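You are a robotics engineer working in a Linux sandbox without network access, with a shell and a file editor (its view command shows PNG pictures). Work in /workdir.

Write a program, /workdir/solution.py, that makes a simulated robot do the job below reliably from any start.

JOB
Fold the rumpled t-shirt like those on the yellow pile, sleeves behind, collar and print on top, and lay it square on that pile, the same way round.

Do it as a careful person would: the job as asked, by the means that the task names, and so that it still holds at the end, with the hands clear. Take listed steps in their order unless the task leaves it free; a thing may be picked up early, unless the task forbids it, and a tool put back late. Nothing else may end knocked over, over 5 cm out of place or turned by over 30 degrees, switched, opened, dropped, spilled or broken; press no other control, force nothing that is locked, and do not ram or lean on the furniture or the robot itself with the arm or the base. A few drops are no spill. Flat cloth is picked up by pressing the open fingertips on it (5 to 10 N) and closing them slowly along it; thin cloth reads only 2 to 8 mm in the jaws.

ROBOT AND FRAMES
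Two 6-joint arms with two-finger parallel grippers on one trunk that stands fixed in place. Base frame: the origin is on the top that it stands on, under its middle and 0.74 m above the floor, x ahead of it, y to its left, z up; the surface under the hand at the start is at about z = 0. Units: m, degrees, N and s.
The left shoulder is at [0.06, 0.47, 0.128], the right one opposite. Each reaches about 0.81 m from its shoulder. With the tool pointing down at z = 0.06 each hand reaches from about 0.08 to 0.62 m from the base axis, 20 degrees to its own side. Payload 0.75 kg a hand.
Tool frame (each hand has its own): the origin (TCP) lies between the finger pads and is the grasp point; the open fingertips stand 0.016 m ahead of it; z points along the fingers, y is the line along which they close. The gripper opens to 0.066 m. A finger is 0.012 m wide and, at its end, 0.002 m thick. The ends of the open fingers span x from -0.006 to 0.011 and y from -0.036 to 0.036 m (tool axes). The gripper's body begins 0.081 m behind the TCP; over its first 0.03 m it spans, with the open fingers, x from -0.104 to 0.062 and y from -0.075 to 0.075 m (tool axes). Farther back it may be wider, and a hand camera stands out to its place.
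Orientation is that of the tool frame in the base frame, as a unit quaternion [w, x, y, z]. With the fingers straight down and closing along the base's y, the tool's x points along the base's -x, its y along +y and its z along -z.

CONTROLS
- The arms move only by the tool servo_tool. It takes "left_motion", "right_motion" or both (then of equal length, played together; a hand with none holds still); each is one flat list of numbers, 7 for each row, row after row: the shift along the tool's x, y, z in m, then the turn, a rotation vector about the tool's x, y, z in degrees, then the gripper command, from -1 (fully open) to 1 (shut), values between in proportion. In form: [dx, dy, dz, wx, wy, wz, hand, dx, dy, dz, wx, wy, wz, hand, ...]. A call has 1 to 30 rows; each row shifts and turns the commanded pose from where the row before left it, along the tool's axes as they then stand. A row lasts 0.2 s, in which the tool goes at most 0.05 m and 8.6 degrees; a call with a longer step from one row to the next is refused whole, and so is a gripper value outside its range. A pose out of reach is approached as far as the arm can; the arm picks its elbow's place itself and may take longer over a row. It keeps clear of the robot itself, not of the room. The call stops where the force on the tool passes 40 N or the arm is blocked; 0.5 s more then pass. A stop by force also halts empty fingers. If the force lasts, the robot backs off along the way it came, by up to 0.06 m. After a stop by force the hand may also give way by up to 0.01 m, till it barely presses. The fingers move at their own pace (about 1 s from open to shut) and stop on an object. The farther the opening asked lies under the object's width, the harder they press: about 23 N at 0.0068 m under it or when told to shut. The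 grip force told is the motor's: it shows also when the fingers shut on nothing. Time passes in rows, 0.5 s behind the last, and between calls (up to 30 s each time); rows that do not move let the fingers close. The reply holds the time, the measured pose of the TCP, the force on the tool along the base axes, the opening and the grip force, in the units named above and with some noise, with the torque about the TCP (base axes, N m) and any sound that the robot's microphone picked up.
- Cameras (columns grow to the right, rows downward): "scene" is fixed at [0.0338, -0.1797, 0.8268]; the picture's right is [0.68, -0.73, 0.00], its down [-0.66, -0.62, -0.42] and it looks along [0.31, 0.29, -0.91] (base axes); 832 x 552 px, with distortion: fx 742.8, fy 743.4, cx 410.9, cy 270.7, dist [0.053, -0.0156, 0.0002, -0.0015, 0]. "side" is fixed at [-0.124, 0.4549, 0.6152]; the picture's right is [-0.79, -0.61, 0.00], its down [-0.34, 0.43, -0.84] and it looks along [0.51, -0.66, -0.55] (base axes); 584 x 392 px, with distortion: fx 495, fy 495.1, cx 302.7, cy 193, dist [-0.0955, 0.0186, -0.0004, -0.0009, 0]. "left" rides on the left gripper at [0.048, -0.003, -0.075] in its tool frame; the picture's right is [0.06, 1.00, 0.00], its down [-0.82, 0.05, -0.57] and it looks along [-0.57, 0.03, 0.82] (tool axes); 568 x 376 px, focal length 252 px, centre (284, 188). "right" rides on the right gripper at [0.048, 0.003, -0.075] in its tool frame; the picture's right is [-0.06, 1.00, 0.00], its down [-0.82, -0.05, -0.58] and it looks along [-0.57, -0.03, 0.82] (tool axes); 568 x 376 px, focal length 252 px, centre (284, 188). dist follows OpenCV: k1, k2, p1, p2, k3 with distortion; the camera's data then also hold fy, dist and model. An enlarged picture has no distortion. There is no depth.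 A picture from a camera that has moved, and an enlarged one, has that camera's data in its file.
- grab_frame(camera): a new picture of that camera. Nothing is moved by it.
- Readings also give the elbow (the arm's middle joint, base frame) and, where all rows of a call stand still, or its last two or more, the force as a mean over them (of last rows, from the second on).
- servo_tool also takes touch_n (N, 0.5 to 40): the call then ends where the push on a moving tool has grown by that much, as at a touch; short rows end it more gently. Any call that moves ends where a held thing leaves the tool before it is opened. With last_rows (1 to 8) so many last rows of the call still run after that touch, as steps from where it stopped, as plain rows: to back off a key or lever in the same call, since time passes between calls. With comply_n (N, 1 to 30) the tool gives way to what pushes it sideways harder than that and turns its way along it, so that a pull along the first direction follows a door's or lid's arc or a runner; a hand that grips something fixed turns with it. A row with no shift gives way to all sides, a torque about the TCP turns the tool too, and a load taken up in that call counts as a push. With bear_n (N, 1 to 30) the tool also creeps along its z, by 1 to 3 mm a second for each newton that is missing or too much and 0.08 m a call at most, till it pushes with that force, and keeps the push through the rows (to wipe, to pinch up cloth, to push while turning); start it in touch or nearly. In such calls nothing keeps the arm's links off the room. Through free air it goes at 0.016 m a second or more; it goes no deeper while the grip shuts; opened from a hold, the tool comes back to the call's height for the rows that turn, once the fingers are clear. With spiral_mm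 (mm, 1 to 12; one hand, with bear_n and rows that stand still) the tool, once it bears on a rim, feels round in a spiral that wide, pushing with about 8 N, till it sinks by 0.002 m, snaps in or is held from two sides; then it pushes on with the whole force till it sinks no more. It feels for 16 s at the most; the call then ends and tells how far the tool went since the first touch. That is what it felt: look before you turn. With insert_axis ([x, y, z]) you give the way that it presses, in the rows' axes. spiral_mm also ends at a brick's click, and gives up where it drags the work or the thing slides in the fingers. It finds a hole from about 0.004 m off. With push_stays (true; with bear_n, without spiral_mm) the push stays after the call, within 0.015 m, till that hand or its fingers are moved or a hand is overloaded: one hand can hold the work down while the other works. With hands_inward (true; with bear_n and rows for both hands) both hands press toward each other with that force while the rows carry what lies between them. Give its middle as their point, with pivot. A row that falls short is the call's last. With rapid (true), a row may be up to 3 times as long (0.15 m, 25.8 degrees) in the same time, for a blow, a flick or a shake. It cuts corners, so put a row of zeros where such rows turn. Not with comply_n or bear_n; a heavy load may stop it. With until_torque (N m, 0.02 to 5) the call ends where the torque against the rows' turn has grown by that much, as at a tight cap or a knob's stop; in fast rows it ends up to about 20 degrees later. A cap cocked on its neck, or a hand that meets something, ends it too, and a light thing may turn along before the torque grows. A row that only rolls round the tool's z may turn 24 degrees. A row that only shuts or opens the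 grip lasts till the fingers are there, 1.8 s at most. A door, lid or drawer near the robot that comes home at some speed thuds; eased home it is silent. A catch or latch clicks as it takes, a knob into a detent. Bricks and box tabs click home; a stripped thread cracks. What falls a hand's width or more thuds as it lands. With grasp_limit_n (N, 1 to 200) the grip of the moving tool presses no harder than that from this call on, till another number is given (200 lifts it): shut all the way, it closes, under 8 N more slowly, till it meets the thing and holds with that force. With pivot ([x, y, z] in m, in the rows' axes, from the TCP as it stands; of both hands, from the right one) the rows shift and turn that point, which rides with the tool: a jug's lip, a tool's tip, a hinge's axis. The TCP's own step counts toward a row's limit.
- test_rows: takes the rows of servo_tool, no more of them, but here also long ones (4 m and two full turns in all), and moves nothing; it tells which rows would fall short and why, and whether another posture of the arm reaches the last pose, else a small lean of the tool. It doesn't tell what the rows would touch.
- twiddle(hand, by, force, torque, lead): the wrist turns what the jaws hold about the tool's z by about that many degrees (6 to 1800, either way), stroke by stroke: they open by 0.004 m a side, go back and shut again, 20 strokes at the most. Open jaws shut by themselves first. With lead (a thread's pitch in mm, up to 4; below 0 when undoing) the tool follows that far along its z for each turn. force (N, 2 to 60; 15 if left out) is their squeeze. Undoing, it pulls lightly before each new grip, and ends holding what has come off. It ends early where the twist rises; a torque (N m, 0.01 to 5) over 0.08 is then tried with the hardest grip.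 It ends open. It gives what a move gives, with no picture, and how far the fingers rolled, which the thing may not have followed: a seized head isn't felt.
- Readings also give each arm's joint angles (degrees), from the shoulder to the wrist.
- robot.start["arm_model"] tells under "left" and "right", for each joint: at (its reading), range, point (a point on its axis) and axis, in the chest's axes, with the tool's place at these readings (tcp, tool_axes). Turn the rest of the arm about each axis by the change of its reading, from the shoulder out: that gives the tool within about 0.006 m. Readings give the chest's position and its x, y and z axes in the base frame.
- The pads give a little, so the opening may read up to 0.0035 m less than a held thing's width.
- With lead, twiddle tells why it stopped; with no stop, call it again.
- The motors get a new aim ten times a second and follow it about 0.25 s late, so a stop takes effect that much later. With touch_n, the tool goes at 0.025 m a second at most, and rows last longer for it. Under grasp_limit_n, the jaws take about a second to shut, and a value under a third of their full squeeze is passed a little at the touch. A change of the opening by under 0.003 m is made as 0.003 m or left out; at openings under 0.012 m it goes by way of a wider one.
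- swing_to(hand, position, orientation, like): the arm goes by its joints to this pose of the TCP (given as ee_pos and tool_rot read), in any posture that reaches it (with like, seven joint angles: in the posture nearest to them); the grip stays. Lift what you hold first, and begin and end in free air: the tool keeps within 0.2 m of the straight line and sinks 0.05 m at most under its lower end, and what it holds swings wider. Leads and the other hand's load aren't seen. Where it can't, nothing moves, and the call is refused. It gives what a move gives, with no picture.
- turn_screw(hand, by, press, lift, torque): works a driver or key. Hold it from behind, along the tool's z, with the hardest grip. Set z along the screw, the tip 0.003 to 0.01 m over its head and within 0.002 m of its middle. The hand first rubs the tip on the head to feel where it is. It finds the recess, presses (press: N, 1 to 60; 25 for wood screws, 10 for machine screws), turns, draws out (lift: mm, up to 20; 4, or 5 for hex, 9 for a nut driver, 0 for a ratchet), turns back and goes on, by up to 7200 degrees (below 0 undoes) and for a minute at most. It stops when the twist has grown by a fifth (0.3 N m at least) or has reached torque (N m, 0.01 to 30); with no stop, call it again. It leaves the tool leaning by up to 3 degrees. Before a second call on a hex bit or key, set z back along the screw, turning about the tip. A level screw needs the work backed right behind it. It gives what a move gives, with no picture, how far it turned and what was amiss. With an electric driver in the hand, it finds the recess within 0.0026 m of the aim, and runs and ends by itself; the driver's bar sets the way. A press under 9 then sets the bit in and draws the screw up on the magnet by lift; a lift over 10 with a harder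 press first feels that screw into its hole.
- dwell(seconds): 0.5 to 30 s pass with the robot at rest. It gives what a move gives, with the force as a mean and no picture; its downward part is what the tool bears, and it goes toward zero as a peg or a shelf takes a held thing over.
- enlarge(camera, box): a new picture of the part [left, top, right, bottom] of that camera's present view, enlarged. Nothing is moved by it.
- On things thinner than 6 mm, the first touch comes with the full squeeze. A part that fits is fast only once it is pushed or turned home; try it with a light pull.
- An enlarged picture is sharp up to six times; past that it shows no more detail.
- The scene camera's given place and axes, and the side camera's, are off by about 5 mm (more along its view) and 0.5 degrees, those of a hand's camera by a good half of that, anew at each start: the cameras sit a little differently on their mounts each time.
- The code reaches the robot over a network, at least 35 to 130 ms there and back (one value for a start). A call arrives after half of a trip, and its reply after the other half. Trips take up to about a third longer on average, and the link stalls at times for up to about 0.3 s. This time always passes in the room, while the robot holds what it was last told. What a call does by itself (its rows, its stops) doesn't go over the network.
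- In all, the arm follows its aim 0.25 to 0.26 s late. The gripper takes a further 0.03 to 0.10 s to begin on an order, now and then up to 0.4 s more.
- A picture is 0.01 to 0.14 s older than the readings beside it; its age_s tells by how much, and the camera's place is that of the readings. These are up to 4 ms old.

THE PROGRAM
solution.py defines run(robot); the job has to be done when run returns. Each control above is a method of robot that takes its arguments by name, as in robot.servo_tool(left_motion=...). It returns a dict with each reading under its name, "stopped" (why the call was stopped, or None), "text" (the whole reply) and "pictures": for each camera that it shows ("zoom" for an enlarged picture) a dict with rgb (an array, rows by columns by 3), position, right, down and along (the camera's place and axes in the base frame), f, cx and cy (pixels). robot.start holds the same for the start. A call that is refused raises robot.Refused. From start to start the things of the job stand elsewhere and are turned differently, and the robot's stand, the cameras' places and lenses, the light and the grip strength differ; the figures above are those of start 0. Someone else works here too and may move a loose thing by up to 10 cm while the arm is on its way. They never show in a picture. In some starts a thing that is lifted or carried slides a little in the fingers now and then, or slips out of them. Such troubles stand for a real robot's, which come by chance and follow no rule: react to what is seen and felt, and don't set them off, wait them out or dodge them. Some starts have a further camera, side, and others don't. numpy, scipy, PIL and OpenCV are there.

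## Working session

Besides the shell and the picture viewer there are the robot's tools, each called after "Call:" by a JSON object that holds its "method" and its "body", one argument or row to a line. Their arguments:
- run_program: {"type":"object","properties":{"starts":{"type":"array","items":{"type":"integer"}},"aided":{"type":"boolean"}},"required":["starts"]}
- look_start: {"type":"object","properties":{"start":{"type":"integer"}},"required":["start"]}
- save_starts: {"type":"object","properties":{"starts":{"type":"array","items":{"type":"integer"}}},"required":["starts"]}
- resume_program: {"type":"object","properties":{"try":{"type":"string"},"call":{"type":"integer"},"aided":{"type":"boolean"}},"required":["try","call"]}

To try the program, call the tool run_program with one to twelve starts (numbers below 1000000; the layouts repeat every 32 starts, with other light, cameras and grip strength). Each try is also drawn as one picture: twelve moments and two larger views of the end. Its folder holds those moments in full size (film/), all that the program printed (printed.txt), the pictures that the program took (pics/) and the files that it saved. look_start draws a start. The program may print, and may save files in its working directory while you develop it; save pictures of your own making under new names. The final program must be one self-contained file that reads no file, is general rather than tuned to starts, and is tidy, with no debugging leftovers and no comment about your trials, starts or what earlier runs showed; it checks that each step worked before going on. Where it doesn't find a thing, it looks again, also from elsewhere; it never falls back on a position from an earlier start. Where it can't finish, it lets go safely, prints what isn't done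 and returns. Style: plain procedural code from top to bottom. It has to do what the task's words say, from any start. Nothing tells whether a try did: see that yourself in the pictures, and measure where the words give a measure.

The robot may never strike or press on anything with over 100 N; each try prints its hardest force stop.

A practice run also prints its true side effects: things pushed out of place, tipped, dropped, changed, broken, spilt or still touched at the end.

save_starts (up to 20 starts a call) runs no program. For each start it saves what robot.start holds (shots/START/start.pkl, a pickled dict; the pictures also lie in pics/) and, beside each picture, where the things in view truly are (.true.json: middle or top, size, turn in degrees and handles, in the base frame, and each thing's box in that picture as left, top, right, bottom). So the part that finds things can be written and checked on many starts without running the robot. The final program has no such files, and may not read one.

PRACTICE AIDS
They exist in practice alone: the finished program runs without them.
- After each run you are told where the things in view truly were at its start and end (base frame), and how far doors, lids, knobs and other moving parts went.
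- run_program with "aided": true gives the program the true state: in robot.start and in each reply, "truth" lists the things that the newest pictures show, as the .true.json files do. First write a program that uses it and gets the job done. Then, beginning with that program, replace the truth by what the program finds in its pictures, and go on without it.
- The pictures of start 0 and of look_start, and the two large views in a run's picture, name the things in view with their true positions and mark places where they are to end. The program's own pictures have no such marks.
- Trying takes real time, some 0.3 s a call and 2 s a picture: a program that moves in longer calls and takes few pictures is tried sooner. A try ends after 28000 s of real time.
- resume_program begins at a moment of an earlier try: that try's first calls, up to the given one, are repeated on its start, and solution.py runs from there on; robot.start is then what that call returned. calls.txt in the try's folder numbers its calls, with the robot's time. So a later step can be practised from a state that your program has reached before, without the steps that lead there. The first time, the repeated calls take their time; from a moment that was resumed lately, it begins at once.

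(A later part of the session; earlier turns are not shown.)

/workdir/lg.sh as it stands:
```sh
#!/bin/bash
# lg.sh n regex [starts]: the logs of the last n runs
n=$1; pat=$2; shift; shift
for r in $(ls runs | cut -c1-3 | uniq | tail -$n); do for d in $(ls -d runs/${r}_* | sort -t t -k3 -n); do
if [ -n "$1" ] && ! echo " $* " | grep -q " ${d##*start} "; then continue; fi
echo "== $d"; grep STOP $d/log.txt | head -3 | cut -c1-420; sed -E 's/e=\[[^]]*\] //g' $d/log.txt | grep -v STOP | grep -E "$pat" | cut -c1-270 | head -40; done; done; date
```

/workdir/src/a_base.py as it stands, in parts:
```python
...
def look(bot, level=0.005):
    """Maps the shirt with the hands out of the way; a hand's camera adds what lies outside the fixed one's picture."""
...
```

Call:
{"method": "run_program", "body": {
  "starts": [21,22,10,14,30,7,115,131,130,201,216,221],
  "aided": true
}}

```text
start 21: the program ran to its end; ended at 328 s after 235 calls; force stops 0; side effects: none; picture: runs/090_start21/film.png
truly, at the start (base frame, m): yellow t-shirt middle [0.274, 0.03, 0.023], its own corners (two of the hem, then the upper outer ends) [[0.365, 0.025, 0.002], [0.314, 0.101, 0.015], [0.245, 0.13, 0.011], [0.28, -0.077, 0.001]], the middle of its top edge [0.18, 0.092, 0.015], 24% lying open; folded yellow t-shirt middle [0.303, -0.365, 0.051], turned -90.0 degrees; folded yellow t-shirt middle [0.303, -0.371, 0.03], turned -89.0 degrees; folded white t-shirt middle [0.323, 0.457, 0.071], turned -91.0 degrees; folded yellow t-shirt middle [0.308, -0.366, 0.01], turned -91.0 degrees; folded white t-shirt middle [0.324, 0.454, 0.05], turned -90.0 degrees; folded white t-shirt middle [0.322, 0.449, 0.03], turned -89.0 degrees; folded white t-shirt middle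 [0.328, 0.455, 0.01], turned -91.0 degrees
truly, at the end (base frame, m): yellow t-shirt middle [0.192, 0.008, 0.009], its own corners (two of the hem, then the upper outer ends) [[0.233, 0.23, 0.002], [0.242, 0.029, 0.016], [0.235, -0.217, 0.009], [0.302, 0.116, 0.002]], the middle of its top edge [0.209, -0.105, 0.002], 45% lying open; folded white t-shirt middle [0.323, 0.457, 0.071], turned -91.0 degrees; folded white t-shirt middle [0.324, 0.454, 0.05], turned -90.0 degrees; folded yellow t-shirt middle [0.303, -0.365, 0.051], turned -90.0 degrees; folded white t-shirt middle [0.322, 0.449, 0.03], turned -89.0 degrees; folded yellow t-shirt middle [0.303, -0.371, 0.03], turned -89.0 degrees; folded white t-shirt middle [0.328, 0.455, 0.01], turned -91.0 degrees; folded yellow t-shirt middle [0.308, -0.366, 0.01], turned -91.0 degrees; caddy cross wall middle [0.455, -0.763, 0.037], turned 0.0 degrees; marker plate middle [0.335, -0.79, 0.008], turned -90.0 degrees
Spreading the shirt again: forced.
Spreading the shirt again: the shirt does not lie flat.
Spreading the shirt again: the shirt does not lie flat.
Spreading the shirt again: the shirt has not come open.
Spreading the shirt again: the shirt has not come open.
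Spreading the shirt again: the shirt has not come open.
The shirt is not folded: it could not be spread out flat.

start 22: the program ran to its end; ended at 435 s after 291 calls; force stops 0; side effects: none; picture: runs/090_start22/film.png
truly, at the start (base frame, m): yellow t-shirt middle [0.291, 0.158, 0.023], its own corners (two of the hem, then the upper outer ends) [[0.364, 0.212, 0.002], [0.276, 0.238, 0.015], [0.204, 0.217, 0.011], [0.364, 0.079, 0.001]], the middle of its top edge [0.179, 0.146, 0.015], 24% lying open; caddy cross wall middle [0.405, -0.663, 0.037], turned 0.0 degrees; caddy cross wall middle [0.405, -0.701, 0.037], turned 0.0 degrees; folded yellow t-shirt middle [0.253, -0.265, 0.051], turned -90.0 degrees; folded yellow t-shirt middle [0.253, -0.271, 0.03], turned -89.0 degrees; folded yellow t-shirt middle [0.258, -0.266, 0.01], turned -91.0 degrees; marker plate middle [0.285, -0.69, 0.008], turned -90.0 degrees; cross wall holder middle [0.405, -0.72, 0.008], turned -90.0 degrees; folded white t-shirt middle [0.273, 0.557, 0.071], turned -91.0 degrees; folded white t-shirt middle [0.274, 0.554, 0.05], turned -90.0 degrees; folded white t-shirt middle [0.272, 0.549, 0.03], turned -89.0 degrees; folded white t-shirt middle [0.278, 0.555, 0.01], turned -91.0 degrees
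truly, at the end (base frame, m): yellow t-shirt middle [0.425, 0.087, 0.012], its own corners (two of the hem, then the upper outer ends) [[0.542, 0.236, 0.003], [0.552, -0.04, 0.017], [0.421, -0.134, 0.003], [0.394, 0.294, 0.019]], the middle of its top edge [0.397, 0.07, 0.002], 48% lying open; folded white t-shirt middle [0.273, 0.557, 0.071], turned -91.0 degrees; folded white t-shirt middle [0.274, 0.554, 0.05], turned -90.0 degrees; folded white t-shirt middle [0.272, 0.549, 0.03], turned -89.0 degrees; folded yellow t-shirt middle [0.253, -0.265, 0.051], turned -90.0 degrees; folded yellow t-shirt middle [0.253, -0.272, 0.03], turned -89.0 degrees; folded white t-shirt middle [0.278, 0.555, 0.01], turned -91.0 degrees; folded yellow t-shirt middle [0.258, -0.266, 0.01], turned -91.0 degrees; caddy cross wall middle [0.405, -0.663, 0.037], turned 0.0 degrees; caddy cross wall middle [0.405, -0.701, 0.037], turned 0.0 degrees; marker plate middle [0.285, -0.69, 0.008], turned -90.0 degrees; cross wall holder middle [0.405, -0.72, 0.008], turned -90.0 degrees
Spreading the shirt again: forced.
Spreading the shirt again: the shirt does not lie flat.
Spreading the shirt again: the shirt does not lie flat.
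Spreading the shirt again: the shirt has not come open.
Spreading the shirt again: the shirt does not lie flat.
Spreading the shirt again: the shirt does not lie flat.
The shirt is not folded: it could not be spread out flat.

start 10: the program ran to its end; ended at 361 s after 257 calls; force stops 0; side effects: none; picture: runs/090_start10/film.png
truly, at the start (base frame, m): yellow t-shirt middle [0.257, 0.069, 0.023], its own corners (two of the hem, then the upper outer ends) [[0.346, 0.086, 0.002], [0.278, 0.147, 0.015], [0.204, 0.159, 0.011], [0.288, -0.034, 0.001]], the middle of its top edge [0.151, 0.107, 0.015], 24% lying open; folded yellow t-shirt middle [0.303, -0.365, 0.051], turned -90.0 degrees; folded white t-shirt middle [0.323, 0.457, 0.071], turned -91.0 degrees; folded yellow t-shirt middle [0.303, -0.371, 0.03], turned -89.0 degrees; folded white t-shirt middle [0.324, 0.454, 0.05], turned -90.0 degrees; folded yellow t-shirt middle [0.308, -0.366, 0.01], turned -91.0 degrees; folded white t-shirt middle [0.322, 0.449, 0.03], turned -89.0 degrees; folded white t-shirt middle [0.328, 0.455, 0.01], turned -91.0 degrees
truly, at the end (base frame, m): yellow t-shirt middle [0.194, -0.004, 0.01], its own corners (two of the hem, then the upper outer ends) [[0.23, 0.001, 0.006], [0.229, -0.202, 0.009], [0.253, -0.146, 0.002], [0.224, 0.224, 0.004]], the middle of its top edge [0.228, 0.084, 0.002], 37% lying open; folded white t-shirt middle [0.323, 0.457, 0.071], turned -91.0 degrees; folded white t-shirt middle [0.324, 0.454, 0.05], turned -90.0 degrees; folded yellow t-shirt middle [0.303, -0.365, 0.051], turned -90.0 degrees; folded white t-shirt middle [0.322, 0.449, 0.03], turned -89.0 degrees; folded yellow t-shirt middle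 [0.303, -0.371, 0.03], turned -89.0 degrees; folded white t-shirt middle [0.328, 0.455, 0.01], turned -91.0 degrees; folded yellow t-shirt middle [0.308, -0.366, 0.01], turned -91.0 degrees; caddy cross wall middle [0.455, -0.763, 0.037], turned 0.0 degrees; marker plate middle [0.335, -0.79, 0.008], turned -90.0 degrees
Spreading the shirt again: forced.
Spreading the shirt again: the shirt does not lie flat.
Spreading the shirt again: the shirt does not lie flat.
Spreading the shirt again: the shirt has not come open.
Spreading the shirt again: the shirt has not come open.
Spreading the shirt again: the shirt has not come open.
The shirt is not folded: it could not be spread out flat.

start 14: the program ran to its end; ended at 461 s after 326 calls; force stops 0; side effects: none; picture: runs/090_start14/film.png
truly, at the start (base frame, m): yellow t-shirt middle [0.321, 0.13, 0.023], its own corners (two of the hem, then the upper outer ends) [[0.412, 0.133, 0.002], [0.353, 0.204, 0.015], [0.282, 0.227, 0.011], [0.336, 0.024, 0.001]], the middle of its top edge [0.221, 0.183, 0.015], 24% lying open; folded white t-shirt middle [0.323, 0.507, 0.071], turned -91.0 degrees; folded white t-shirt middle [0.324, 0.504, 0.05], turned -90.0 degrees; folded white t-shirt middle [0.322, 0.499, 0.03], turned -89.0 degrees; folded white t-shirt middle [0.328, 0.505, 0.01], turned -91.0 degrees; folded yellow t-shirt middle [0.303, -0.315, 0.051], turned -90.0 degrees; folded yellow t-shirt middle [0.303, -0.321, 0.03], turned -89.0 degrees; folded yellow t-shirt middle [0.308, -0.316, 0.01], turned -91.0 degrees
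truly, at the end (base frame, m): yellow t-shirt middle [0.406, 0.078, 0.008], its own corners (two of the hem, then the upper outer ends) [[0.541, 0.217, 0.009], [0.538, -0.07, 0.005], [0.421, -0.134, 0.007], [0.385, 0.299, 0.007]], the middle of its top edge [0.363, 0.078, 0.002], 60% lying open; folded white t-shirt middle [0.323, 0.507, 0.071], turned -91.0 degrees; folded white t-shirt middle [0.324, 0.504, 0.05], turned -90.0 degrees; folded yellow t-shirt middle [0.303, -0.315, 0.051], turned -90.0 degrees; folded white t-shirt middle [0.322, 0.499, 0.03], turned -89.0 degrees; folded yellow t-shirt middle [0.303, -0.321, 0.03], turned -89.0 degrees; folded white t-shirt middle [0.328, 0.505, 0.01], turned -91.0 degrees; folded yellow t-shirt middle [0.308, -0.316, 0.01], turned -91.0 degrees; caddy cross wall middle [0.455, -0.713, 0.037], turned 0.0 degrees; marker plate middle [0.335, -0.74, 0.008], turned -90.0 degrees; caddy cross wall middle [0.455, -0.751, 0.037], turned 0.0 degrees; cross wall holder middle [0.455, -0.77, 0.008], turned -90.0 degrees
Spreading the shirt again: forced.
Spreading the shirt again: the shirt does not lie flat.
Spreading the shirt again: the shirt does not lie flat.
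Spreading the shirt again: the shirt does not lie flat.
Spreading the shirt again: the shirt does not lie flat.
Spreading the shirt again: the shirt does not lie flat.
The shirt is not folded: it could not be spread out flat.

start 30: the program ran to its end; ended at 456 s after 313 calls; force stops 0; side effects: none; picture: runs/090_start30/film.png
truly, at the start (base frame, m): yellow t-shirt middle [0.333, 0.052, 0.023], its own corners (two of the hem, then the upper outer ends) [[0.423, 0.056, 0.002], [0.365, 0.126, 0.015], [0.293, 0.149, 0.011], [0.349, -0.054, 0.001]], the middle of its top edge [0.233, 0.104, 0.015], 24% lying open; folded yellow t-shirt middle [0.303, -0.315, 0.051], turned -90.0 degrees; folded yellow t-shirt middle [0.303, -0.321, 0.03], turned -89.0 degrees; folded white t-shirt middle [0.323, 0.507, 0.071], turned -91.0 degrees; folded yellow t-shirt middle [0.308, -0.316, 0.01], turned -91.0 degrees; folded white t-shirt middle [0.324, 0.504, 0.05], turned -90.0 degrees; folded white t-shirt middle [0.322, 0.499, 0.03], turned -89.0 degrees; folded white t-shirt middle [0.328, 0.505, 0.01], turned -91.0 degrees
truly, at the end (base frame, m): yellow t-shirt middle [0.34, 0.055, 0.007], its own corners (two of the hem, then the upper outer ends) [[0.53, 0.193, 0.002], [0.527, -0.092, 0.01], [0.229, -0.154, 0.001], [0.234, 0.27, 0.012]], the middle of its top edge [0.256, 0.053, 0.003], 78% lying open; folded white t-shirt middle [0.323, 0.507, 0.071], turned -91.0 degrees; folded white t-shirt middle [0.324, 0.504, 0.05], turned -90.0 degrees; folded yellow t-shirt middle [0.303, -0.315, 0.051], turned -90.0 degrees; folded white t-shirt middle [0.322, 0.499, 0.03], turned -89.0 degrees; folded yellow t-shirt middle [0.303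, -0.321, 0.03], turned -89.0 degrees; folded white t-shirt middle [0.328, 0.505, 0.01], turned -91.0 degrees; folded yellow t-shirt middle [0.308, -0.316, 0.01], turned -91.0 degrees; caddy cross wall middle [0.455, -0.713, 0.037], turned 0.0 degrees; marker plate middle [0.335, -0.74, 0.008], turned -90.0 degrees; caddy cross wall middle [0.455, -0.751, 0.037], turned 0.0 degrees; pink memo block middle [0.245, -0.78, 0.039], turned -90.0 degrees; cross wall holder middle [0.455, -0.77, 0.008], turned -90.0 degrees
Spreading the shirt again: the shirt has not come open.
Spreading the shirt again: the shirt does not lie flat.
Spreading the shirt again: the shirt does not lie flat.
Spreading the shirt again: the shirt does not lie flat.
Spreading the shirt again: the shirt does not lie flat.
Spreading the shirt again: the shirt does not lie flat.
The shirt is not folded: it could not be spread out flat.

start 7: the program ran to its end; ended at 261 s after 161 calls; force stops 0; side effects: none; picture: runs/090_start7/film.png
truly, at the start (base frame, m): yellow t-shirt middle [0.313, 0.035, 0.023], its own corners (two of the hem, then the upper outer ends) [[0.403, 0.046, 0.002], [0.339, 0.111, 0.015], [0.266, 0.128, 0.011], [0.338, -0.07, 0.001]], the middle of its top edge [0.21, 0.079, 0.015], 24% lying open; folded white t-shirt middle [0.273, 0.507, 0.071], turned -91.0 degrees; folded yellow t-shirt middle [0.253, -0.315, 0.051], turned -90.0 degrees; folded white t-shirt middle [0.274, 0.504, 0.05], turned -90.0 degrees; folded yellow t-shirt middle [0.253, -0.321, 0.03], turned -89.0 degrees; folded white t-shirt middle [0.272, 0.499, 0.03], turned -89.0 degrees; folded yellow t-shirt middle [0.258, -0.316, 0.01], turned -91.0 degrees; caddy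 cross wall middle [0.405, -0.713, 0.037], turned 0.0 degrees; folded white t-shirt middle [0.278, 0.505, 0.01], turned -91.0 degrees; caddy cross wall middle [0.405, -0.751, 0.037], turned 0.0 degrees; marker plate middle [0.285, -0.74, 0.008], turned -90.0 degrees; cross wall holder middle [0.405, -0.77, 0.008], turned -90.0 degrees; pink memo block middle [0.195, -0.78, 0.039], turned -90.0 degrees
truly, at the end (base frame, m): yellow t-shirt middle [0.233, -0.31, 0.075], its own corners (two of the hem, then the upper outer ends) [[0.29, -0.267, 0.067], [0.269, -0.386, 0.064], [0.267, -0.309, 0.063], [0.272, -0.293, 0.066]], the middle of its top edge [0.349, -0.321, 0.063], 32% lying open; folded white t-shirt middle [0.273, 0.507, 0.071], turned -91.0 degrees; folded white t-shirt middle [0.274, 0.504, 0.05], turned -90.0 degrees; folded yellow t-shirt middle [0.253, -0.315, 0.051], turned -90.0 degrees; folded white t-shirt middle [0.272, 0.499, 0.03], turned -89.0 degrees; folded yellow t-shirt middle [0.253, -0.321, 0.03], turned -89.0 degrees; folded white t-shirt middle [0.278, 0.505, 0.01], turned -91.0 degrees; folded yellow t-shirt middle [0.258, -0.316, 0.01], turned -91.0 degrees; caddy cross wall middle [0.405, -0.713, 0.037], turned 0.0 degrees; caddy cross wall middle [0.405, -0.751, 0.037], turned 0.0 degrees; marker plate middle [0.285, -0.74, 0.008], turned -90.0 degrees; cross wall holder middle [0.405, -0.77, 0.008], turned -90.0 degrees; pink memo block middle [0.195, -0.78, 0.039], turned -90.0 degrees
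The folded shirt lies on the yellow pile.

start 115: the program ran to its end; ended at 421 s after 318 calls; force stops 0; side effects: none; picture: runs/090_start115/film.png
truly, at the start (base frame, m): yellow t-shirt middle [0.227, 0.099, 0.023], its own corners (two of the hem, then the upper outer ends) [[0.303, 0.15, 0.002], [0.216, 0.179, 0.015], [0.143, 0.161, 0.011], [0.297, 0.017, 0.001]], the middle of its top edge [0.115, 0.091, 0.015], 23% lying open; folded yellow t-shirt middle [0.253, -0.315, 0.051], turned -90.0 degrees; folded yellow t-shirt middle [0.253, -0.321, 0.03], turned -89.0 degrees; folded white t-shirt middle [0.273, 0.507, 0.071], turned -91.0 degrees; folded yellow t-shirt middle [0.258, -0.316, 0.01], turned -91.0 degrees; folded white t-shirt middle [0.274, 0.504, 0.05], turned -90.0 degrees; caddy cross wall middle [0.405, -0.713, 0.037], turned 0.0 degrees; folded white t-shirt middle [0.272, 0.499, 0.03], turned -89.0 degrees; folded white t-shirt middle [0.278, 0.505, 0.01], turned -91.0 degrees; caddy cross wall middle [0.405, -0.751, 0.037], turned 0.0 degrees; marker plate middle [0.285, -0.74, 0.008], turned -90.0 degrees; cross wall holder middle [0.405, -0.77, 0.008], turned -90.0 degrees
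truly, at the end (base frame, m): yellow t-shirt middle [0.396, 0.067, 0.011], its own corners (two of the hem, then the upper outer ends) [[0.534, 0.203, 0.01], [0.529, -0.081, 0.012], [0.37, -0.144, 0.013], [0.372, 0.285, 0.016]], the middle of its top edge [0.367, 0.066, 0.002], 55% lying open; folded white t-shirt middle [0.273, 0.507, 0.071], turned -91.0 degrees; folded white t-shirt middle [0.274, 0.504, 0.05], turned -90.0 degrees; folded yellow t-shirt middle [0.253, -0.315, 0.051], turned -90.0 degrees; folded white t-shirt middle [0.272, 0.499, 0.03], turned -89.0 degrees; folded yellow t-shirt middle [0.253, -0.321, 0.03], turned -89.0 degrees; folded white t-shirt middle [0.278, 0.505, 0.01], turned -91.0 degrees; folded yellow t-shirt middle [0.258, -0.316, 0.01], turned -91.0 degrees; caddy cross wall middle [0.405, -0.713, 0.037], turned 0.0 degrees; caddy cross wall middle [0.405, -0.751, 0.037], turned 0.0 degrees; marker plate middle [0.285, -0.74, 0.008], turned -90.0 degrees; cross wall holder middle [0.405, -0.77, 0.008], turned -90.0 degrees
Spreading the shirt again: the shirt does not lie flat.
Spreading the shirt again: the shirt does not lie flat.
Spreading the shirt again: the shirt does not lie flat.
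Spreading the shirt again: the shirt does not lie flat.
Spreading the shirt again: the shirt does not lie flat.
Spreading the shirt again: the shirt does not lie flat.
The shirt is not folded: it could not be spread out flat.

start 131: the program ran to its end; ended at 467 s after 343 calls; force stops 0; side effects: none; picture: runs/090_start131/film.png
truly, at the start (base frame, m): yellow t-shirt middle [0.351, 0.094, 0.023], its own corners (two of the hem, then the upper outer ends) [[0.442, 0.082, 0.002], [0.396, 0.161, 0.015], [0.329, 0.196, 0.011], [0.35, -0.013, 0.001]], the middle of its top edge [0.262, 0.162, 0.015], 24% lying open; folded white t-shirt middle [0.323, 0.507, 0.071], turned -91.0 degrees; folded white t-shirt middle [0.323, 0.504, 0.05], turned -90.0 degrees; folded yellow t-shirt middle [0.303, -0.315, 0.051], turned -90.0 degrees; folded white t-shirt middle [0.322, 0.499, 0.03], turned -89.0 degrees; folded yellow t-shirt middle [0.303, -0.321, 0.03], turned -89.0 degrees; folded yellow t-shirt middle [0.308, -0.315, 0.01], turned -91.0 degrees; folded white t-shirt middle [0.327, 0.506, 0.01], turned -91.0 degrees
truly, at the end (base frame, m): yellow t-shirt middle [0.204, 0.061, 0.008], its own corners (two of the hem, then the upper outer ends) [[0.215, 0.296, 0.008], [0.236, 0.078, 0.009], [0.249, -0.15, 0.001], [0.3, 0.203, 0.004]], the middle of its top edge [0.259, -0.035, 0.002], 43% lying open; folded white t-shirt middle [0.323, 0.507, 0.071], turned -91.0 degrees; folded white t-shirt middle [0.323, 0.504, 0.05], turned -90.0 degrees; folded yellow t-shirt middle [0.303, -0.315, 0.051], turned -90.0 degrees; folded white t-shirt middle [0.322, 0.499, 0.03], turned -89.0 degrees; folded yellow t-shirt middle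 [0.303, -0.321, 0.03], turned -89.0 degrees; folded white t-shirt middle [0.327, 0.506, 0.01], turned -91.0 degrees; folded yellow t-shirt middle [0.308, -0.315, 0.01], turned -91.0 degrees; caddy cross wall middle [0.455, -0.713, 0.037], turned 0.0 degrees; marker plate middle [0.335, -0.74, 0.008], turned -90.0 degrees; caddy cross wall middle [0.455, -0.751, 0.037], turned 0.0 degrees; cross wall holder middle [0.455, -0.77, 0.008], turned -90.0 degrees
Spreading the shirt again: the shirt does not lie flat.
Spreading the shirt again: the shirt does not lie flat.
Spreading the shirt again: the shirt does not lie flat.
Spreading the shirt again: the shirt has not come open.
Spreading the shirt again: the shirt has not come open.
Spreading the shirt again: the shirt has not come open.
The shirt is not folded: it could not be spread out flat.

start 130: the program ran to its end; ended at 309 s after 183 calls; force stops 0; side effects: none; picture: runs/090_start130/film.png
truly, at the start (base frame, m): yellow t-shirt middle [0.337, 0.16, 0.023], its own corners (two of the hem, then the upper outer ends) [[0.422, 0.192, 0.002], [0.345, 0.241, 0.015], [0.27, 0.24, 0.011], [0.386, 0.065, 0.001]], the middle of its top edge [0.226, 0.179, 0.015], 24% lying open; folded white t-shirt middle [0.323, 0.557, 0.071], turned -91.0 degrees; folded yellow t-shirt middle [0.303, -0.265, 0.051], turned -90.0 degrees; folded white t-shirt middle [0.323, 0.554, 0.05], turned -90.0 degrees; folded yellow t-shirt middle [0.303, -0.271, 0.03], turned -89.0 degrees; folded white t-shirt middle [0.322, 0.549, 0.03], turned -89.0 degrees; folded yellow t-shirt middle [0.308, -0.265, 0.01], turned -91.0 degrees; folded white t-shirt middle [0.327, 0.556, 0.01], turned -91.0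 degrees
truly, at the end (base frame, m): yellow t-shirt middle [0.294, -0.269, 0.075], its own corners (two of the hem, then the upper outer ends) [[0.379, -0.206, 0.069], [0.362, -0.353, 0.068], [0.337, -0.245, 0.074], [0.321, -0.291, 0.07]], the middle of its top edge [0.396, -0.265, 0.063], 29% lying open; folded white t-shirt middle [0.323, 0.557, 0.071], turned -91.0 degrees; folded white t-shirt middle [0.323, 0.554, 0.05], turned -90.0 degrees; folded yellow t-shirt middle [0.303, -0.264, 0.051], turned -90.0 degrees; folded white t-shirt middle [0.322, 0.549, 0.03], turned -89.0 degrees; folded yellow t-shirt middle [0.303, -0.271, 0.03], turned -89.0 degrees; folded white t-shirt middle [0.327, 0.556, 0.01], turned -91.0 degrees; folded yellow t-shirt middle [0.308, -0.265, 0.01], turned -91.0 degrees; caddy cross wall middle [0.455, -0.663, 0.037], turned 0.0 degrees; marker plate middle [0.335, -0.69, 0.008], turned -90.0 degrees; caddy cross wall middle [0.455, -0.701, 0.037], turned 0.0 degrees; cross wall holder middle [0.455, -0.72, 0.008], turned -90.0 degrees
The folded shirt lies on the yellow pile.

start 201: the program ran to its end; ended at 465 s after 334 calls; force stops 0; side effects: none; picture: runs/090_start201/film.png
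truly, at the start (base frame, m): yellow t-shirt middle [0.292, 0.055, 0.023], its own corners (two of the hem, then the upper outer ends) [[0.383, 0.062, 0.002], [0.322, 0.13, 0.015], [0.25, 0.151, 0.011], [0.312, -0.05, 0.001]], the middle of its top edge [0.191, 0.104, 0.015], 24% lying open; folded yellow t-shirt middle [0.303, -0.365, 0.051], turned -90.0 degrees; folded yellow t-shirt middle [0.303, -0.371, 0.03], turned -89.0 degrees; folded yellow t-shirt middle [0.308, -0.365, 0.01], turned -91.0 degrees; folded white t-shirt middle [0.323, 0.457, 0.071], turned -91.0 degrees; folded white t-shirt middle [0.323, 0.454, 0.05], turned -90.0 degrees; folded white t-shirt middle [0.322, 0.449, 0.03], turned -89.0 degrees; folded white t-shirt middle [0.327, 0.456, 0.01], turned -91.0 degrees
truly, at the end (base frame, m): yellow t-shirt middle [0.287, 0.049, 0.008], its own corners (two of the hem, then the upper outer ends) [[0.292, 0.076, 0.002], [0.219, 0.267, 0.019], [0.452, 0.171, 0.007], [0.257, -0.172, 0.021]], the middle of its top edge [0.399, -0.055, 0.002], 58% lying open; folded white t-shirt middle [0.323, 0.457, 0.071], turned -91.0 degrees; folded white t-shirt middle [0.323, 0.454, 0.05], turned -90.0 degrees; folded yellow t-shirt middle [0.303, -0.365, 0.051], turned -90.0 degrees; folded white t-shirt middle [0.322, 0.449, 0.03], turned -89.0 degrees; folded yellow t-shirt middle [0.303, -0.371, 0.03], turned -89.0 degrees; folded white t-shirt middle [0.327, 0.456, 0.01], turned -91.0 degrees; folded yellow t-shirt middle [0.308, -0.365, 0.01], turned -91.0 degrees; caddy cross wall middle [0.455, -0.763, 0.037], turned 0.0 degrees; marker plate middle [0.335, -0.79, 0.008], turned -90.0 degrees
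Spreading the shirt again: the shirt does not lie flat.
Spreading the shirt again: the shirt does not lie flat.
Spreading the shirt again: the shirt does not lie flat.
Spreading the shirt again: the shirt has not come open.
Spreading the shirt again: the shirt lies face up.
Spreading the shirt again: the shirt has not come open.
The shirt is not folded: it could not be spread out flat.

start 216: the program ran to its end; ended at 294 s after 174 calls; force stops 1, the hardest at 48 N; side effects: none; picture: runs/090_start216/film.png
truly, at the start (base frame, m): yellow t-shirt middle [0.251, 0.037, 0.023], its own corners (two of the hem, then the upper outer ends) [[0.337, 0.067, 0.002], [0.261, 0.117, 0.015], [0.186, 0.118, 0.011], [0.298, -0.06, 0.001]], the middle of its top edge [0.141, 0.058, 0.015], 24% lying open; folded white t-shirt middle [0.273, 0.507, 0.071], turned -91.0 degrees; folded white t-shirt middle [0.274, 0.504, 0.05], turned -90.0 degrees; folded white t-shirt middle [0.272, 0.499, 0.03], turned -89.0 degrees; folded yellow t-shirt middle [0.253, -0.315, 0.051], turned -90.0 degrees; folded yellow t-shirt middle [0.253, -0.321, 0.03], turned -89.0 degrees; folded white t-shirt middle [0.278, 0.505, 0.01], turned -91.0 degrees; folded yellow t-shirt middle [0.258, -0.316, 0.01], turned -91.0 degrees; caddy cross wall middle [0.405, -0.713, 0.037], turned 0.0 degrees; caddy cross wall middle [0.405, -0.751, 0.037], turned 0.0 degrees; marker plate middle [0.285, -0.74, 0.008], turned -90.0 degrees; cross wall holder middle [0.405, -0.77, 0.008], turned -90.0 degrees; pink memo block middle [0.195, -0.78, 0.039], turned -90.0 degrees
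truly, at the end (base frame, m): yellow t-shirt middle [0.258, -0.312, 0.076], its own corners (two of the hem, then the upper outer ends) [[0.328, -0.276, 0.065], [0.289, -0.386, 0.064], [0.302, -0.346, 0.062], [0.295, -0.296, 0.072]], the middle of its top edge [0.358, -0.333, 0.049], 28% lying open; folded white t-shirt middle [0.273, 0.507, 0.071], turned -91.0 degrees; folded white t-shirt middle [0.274, 0.504, 0.05], turned -90.0 degrees; folded yellow t-shirt middle [0.253, -0.315, 0.051], turned -90.0 degrees; folded white t-shirt middle [0.272, 0.499, 0.03], turned -89.0 degrees; folded yellow t-shirt middle [0.253, -0.321, 0.03], turned -89.0 degrees; folded white t-shirt middle [0.278, 0.505, 0.01], turned -91.0 degrees; folded yellow t-shirt middle [0.258, -0.316, 0.01], turned -91.0 degrees; caddy cross wall middle [0.405, -0.713, 0.037], turned 0.0 degrees; caddy cross wall middle [0.405, -0.751, 0.037], turned 0.0 degrees; marker plate middle [0.285, -0.74, 0.008], turned -90.0 degrees; cross wall holder middle [0.405, -0.77, 0.008], turned -90.0 degrees; pink memo block middle [0.195, -0.78, 0.039], turned -90.0 degrees
Reaching for the cloth again: a move ended early (stopped in row 11 (right hand): the force on the tool passed its limit at 48 N (the readings are from after the stop); the commanded pose is now the measured one).
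The folded shirt lies on the yellow pile.

start 221: the program ran to its end; ended at 453 s after 300 calls; force stops 0; side effects: none; picture: runs/090_start221/film.png
truly, at the start (base frame, m): yellow t-shirt middle [0.259, 0.155, 0.023], its own corners (two of the hem, then the upper outer ends) [[0.35, 0.149, 0.002], [0.3, 0.225, 0.015], [0.231, 0.256, 0.011], [0.264, 0.048, 0.001]], the middle of its top edge [0.166, 0.218, 0.015], 24% lying open; caddy cross wall middle [0.405, -0.663, 0.037], turned 0.0 degrees; caddy cross wall middle [0.405, -0.701, 0.037], turned 0.0 degrees; folded yellow t-shirt middle [0.253, -0.265, 0.051], turned -90.0 degrees; folded yellow t-shirt middle [0.253, -0.271, 0.03], turned -89.0 degrees; folded yellow t-shirt middle [0.258, -0.266, 0.01], turned -91.0 degrees; marker plate middle [0.285, -0.69, 0.008], turned -90.0 degrees; cross wall holder middle [0.405, -0.72, 0.008], turned -90.0 degrees; folded white t-shirt middle [0.273, 0.557, 0.071], turned -91.0 degrees; pink memo block middle [0.195, -0.73, 0.039], turned -90.0 degrees; folded white t-shirt middle [0.274, 0.554, 0.05], turned -90.0 degrees; folded white t-shirt middle [0.272, 0.549, 0.03], turned -89.0 degrees; folded white t-shirt middle [0.278, 0.555, 0.01], turned -91.0 degrees
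truly, at the end (base frame, m): yellow t-shirt middle [0.37, 0.07, 0.006], its own corners (two of the hem, then the upper outer ends) [[0.549, 0.217, 0.004], [0.543, -0.063, 0.012], [0.297, -0.152, 0.005], [0.29, 0.282, 0.007]], the middle of its top edge [0.364, 0.067, 0.002], 72% lying open; folded white t-shirt middle [0.273, 0.557, 0.071], turned -91.0 degrees; folded white t-shirt middle [0.274, 0.554, 0.05], turned -90.0 degrees; folded yellow t-shirt middle [0.252, -0.266, 0.051], turned -91.0 degrees; folded white t-shirt middle [0.272, 0.549, 0.03], turned -89.0 degrees; folded yellow t-shirt middle [0.253, -0.272, 0.03], turned -89.0 degrees; folded white t-shirt middle [0.278, 0.555, 0.01], turned -91.0 degrees; folded yellow t-shirt middle [0.258, -0.266, 0.01], turned -91.0 degrees; caddy cross wall middle [0.405, -0.663, 0.037], turned 0.0 degrees; caddy cross wall middle [0.405, -0.701, 0.037], turned 0.0 degrees; marker plate middle [0.285, -0.69, 0.008], turned -90.0 degrees; cross wall holder middle [0.405, -0.72, 0.008], turned -90.0 degrees; pink memo block middle [0.195, -0.73, 0.039], turned -90.0 degrees
Spreading the shirt again: the shirt does not lie flat.
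Spreading the shirt again: the shirt does not lie flat.
Spreading the shirt again: the shirt does not lie flat.
Spreading the shirt again: the shirt does not lie flat.
Spreading the shirt again: the shirt has not come open.
Spreading the shirt again: the shirt does not lie flat.
The shirt is not folded: it could not be spread out flat.
```

```bash
cd /workdir && ./lg.sh 1 "flat |END|trial miss|beyond" | grep -v "^#[0-9]* STOP" | sed -E 's/\{hem=\[([^,]*),[^}]*heading=/\{\1 /' | cut -c1-170 | awk '/^==/{n=0} {if(n++<5)print}'; grep -h STOP runs/090_start216/log.txt | cut -c1-8,230-700; python3 - <<'E'
import glob,cv2,numpy as np
rows=[]
for s in (21,22,10,14,115,131,201,221,30):
    fs=sorted(glob.glob(f'/workdir/runs/090_start{s}/d*look.png'),key=lambda f:int(f.split('/')[-1][1:].split('_')[0]))
    ims=[];last=None
    for f in fs[2:]:
        im=cv2.imread(f)[25:305,50:310]
        m=(im[...,2].astype(int)-im[...,0]>50)
        if last is not None and (m^last).sum()<250: continue
        last=m; im=cv2.resize(im,(143,154),interpolation=cv2.INTER_AREA); cv2.putText(im,f'{s}:'+f.split('_')[-2],(2,12),0,.42,(255,255,255),1); ims.append(im)
    ims=ims[:13]; ims+=[ims[0]*0]*(13-len(ims)); rows.append(np.hstack(ims))
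cv2.imwrite('/workdir/v/a.png',np.vstack(rows))
E
```

```text
== runs/090_start7
#51 flat {0.5309 -1.8455} [0.3706 0.3715] -0.2263 0.2158 0.1111 curl 0.0036
#137 trial miss 0.0025 -0.0100
#153 beyond 0.0180
#156 END top 0.1010 neck [96 -6] hem [[37 48] [16 -71]] cuffs [[14 6] [19 22]] mid [-20 5] corners [[-102 -74] [69 -98] [97 69] [-95 100]]
== runs/090_start10
#50 flat {0.5445 -1.5973} [0.3618 0.3633] -0.2282 0.2220 0.1118 curl 0.0072
#85 flat {0.536 -0.0318} [0.2380 0.2320] -0.2222 0.2258 0.0709 curl 0.0101
#101 flat {0.536 0.0000} [0.2600 0.2520] -0.2190 0.2130 0.0779 curl 0.0100
#135 flat {0.534 -0.3183} [0.1683 0.1677] -0.2111 0.2110 0.0485 curl 0.0047
== runs/090_start14
#52 flat {0.548 0.0000} [0.3600 0.3820] -0.2270 0.2130 0.1134 curl 0.0020
#89 flat {0.543 -0.7639} [0.2496 0.2544] -0.2219 0.2202 0.0734 curl 0.0011
#107 flat {0.5425 -1.4688} [0.2589 0.2513] -0.2143 0.2178 0.0799 curl 0.0089
#143 flat {0.5398 -1.0026} [0.2786 0.2890] -0.2184 0.2237 0.0855 curl 0.0045
== runs/090_start21
#54 flat {0.538 -0.0909} [0.3361 0.3319] -0.2183 0.2177 0.1021 curl 0.0062
#91 flat {0.538 0.0000} [0.2440 0.2440] -0.2180 0.2200 0.0714 curl 0.0060
#109 flat {0.542 0.0000} [0.2660 0.2600] -0.2090 0.2230 0.0810 curl 0.0060
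#145 flat {0.538 -0.3069} [0.2302 0.2297] -0.2236 0.2104 0.0681 curl 0.0047
== runs/090_start22
#53 flat {0.5395 -4.5265} [0.3731 0.3750] -0.2438 0.2097 0.1165 curl 0.0174
#86 flat {0.5403 -3.3861} [0.2592 0.2596] -0.2266 0.2184 0.0770 curl 0.0058
#104 flat {0.5357 -4.8720} [0.2522 0.2500] -0.2213 0.2220 0.0805 curl 0.0136
#139 flat {0.5436 -12.7432} [0.1616 0.1547] -0.2590 0.1912 0.0518 curl 0.0264
== runs/090_start30
#96 flat {0.5473 1.3526} [0.2527 0.2695] -0.2154 0.2309 0.0800 curl 0.0099
#149 flat {0.548 0.0000} [0.2900 0.3020] -0.2110 0.2270 0.0867 curl 0.0040
#184 flat {0.5358 10.6162} [0.1995 0.2070] -0.1844 0.2535 0.0649 curl 0.0369
#202 flat {0.5405 9.7159} [0.2101 0.2284] -0.2486 0.1946 0.0670 curl 0.0208
== runs/090_start115
#49 flat {0.546 0.0000} [0.3440 0.3560] -0.2290 0.2130 0.1107 curl 0.0060
#84 flat {0.538 0.3183} [0.2578 0.2583] -0.2242 0.2239 0.0761 curl 0.0073
#102 flat {0.5415 -1.8410} [0.2625 0.2640] -0.2140 0.2188 0.0824 curl 0.0049
#136 flat {0.5428 -1.0344} [0.2194 0.2536] -0.2065 0.2281 0.0748 curl 0.0019
== runs/090_start130
#55 flat {0.5337 -0.8814} [0.3703 0.3768] -0.2306 0.2155 0.1126 curl 0.0043
#159 trial miss -0.0244 -0.0040
#175 beyond 0.0113
#178 END top 0.0960 neck [93 -1] hem [[76 58] [59 -89]] cuffs [[34 19] [18 -27]] mid [-9 -5] corners [[-88 84] [-87 -82] [90 -85] [78 82]]
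== runs/090_start131
#51 flat {0.5321 2.1953} [0.3664 0.3680] -0.2181 0.2263 0.1106 curl 0.0208
#89 flat {0.536 0.0000} [0.2380 0.2420] -0.2330 0.2170 0.0719 curl 0.0080
#107 flat {0.539 0.7957} [0.2444 0.2497] -0.2224 0.2193 0.0769 curl 0.0072
#143 flat {0.5359 -0.9521} [0.1728 0.1712] -0.2196 0.2183 0.0512 curl 0.0103
== runs/090_start201
#52 flat {0.538 -1.3639} [0.3551 0.3651] -0.2266 0.2220 0.1111 curl 0.0053
#86 flat {0.542 0.2865} [0.2378 0.2383] -0.2173 0.2247 0.0727 curl 0.0053
#103 flat {0.532 0.0000} [0.2460 0.2440] -0.2140 0.2220 0.0780 curl 0.0140
#138 flat {0.5293 -2.3323} [0.1694 0.1655] -0.2291 0.2192 0.0522 curl 0.0145
== runs/090_start216
#50 flat {0.536 -0.2865} [0.3782 0.3778] -0.2253 0.2226 0.1153 curl 0.0007
#150 trial miss 0.0088 -0.0040
#166 beyond 0.0264
#169 END top 0.1010 neck [105 -18] hem [[75 39] [36 -71]] cuffs [[49 -31] [42 19]] mid [5 3] corners [[-95 -60] [100 -82] [118 54] [-65 92]]
== runs/090_start221
#57 flat {0.546 0.5729} [0.3517 0.3827] -0.2291 0.2132 0.1149 curl 0.0067
#90 flat {0.54 -0.3183} [0.2643 0.2678] -0.2219 0.2322 0.0807 curl 0.0052
#108 flat {0.5404 -1.6706} [0.2691 0.2663] -0.2144 0.2197 0.0836 curl 0.0038
#140 flat {0.5428 -0.5142} [0.1932 0.1924] -0.2170 0.2211 0.0577 curl 0.0020
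#86 STOP N (the readings are from after the stop); ] l: p=[0.5336, 0.0929, 0.0598] aim=[0.5338, 0.0929, 0.0569] F=[2.4, -1.1, -0.3] j=[30.4, 40.2, 0.0, 68.4, 33.3, 51.6, 31.2] r: p=[0.5547, -0.1004, 0.0731] aim=[0.5556, -0.0979, 0.0782] F=[2.5, 1.6, 0.4] j=[24.3, 49.9, 0.0, 51.5, 45.1, 70.0, 17.0]
```

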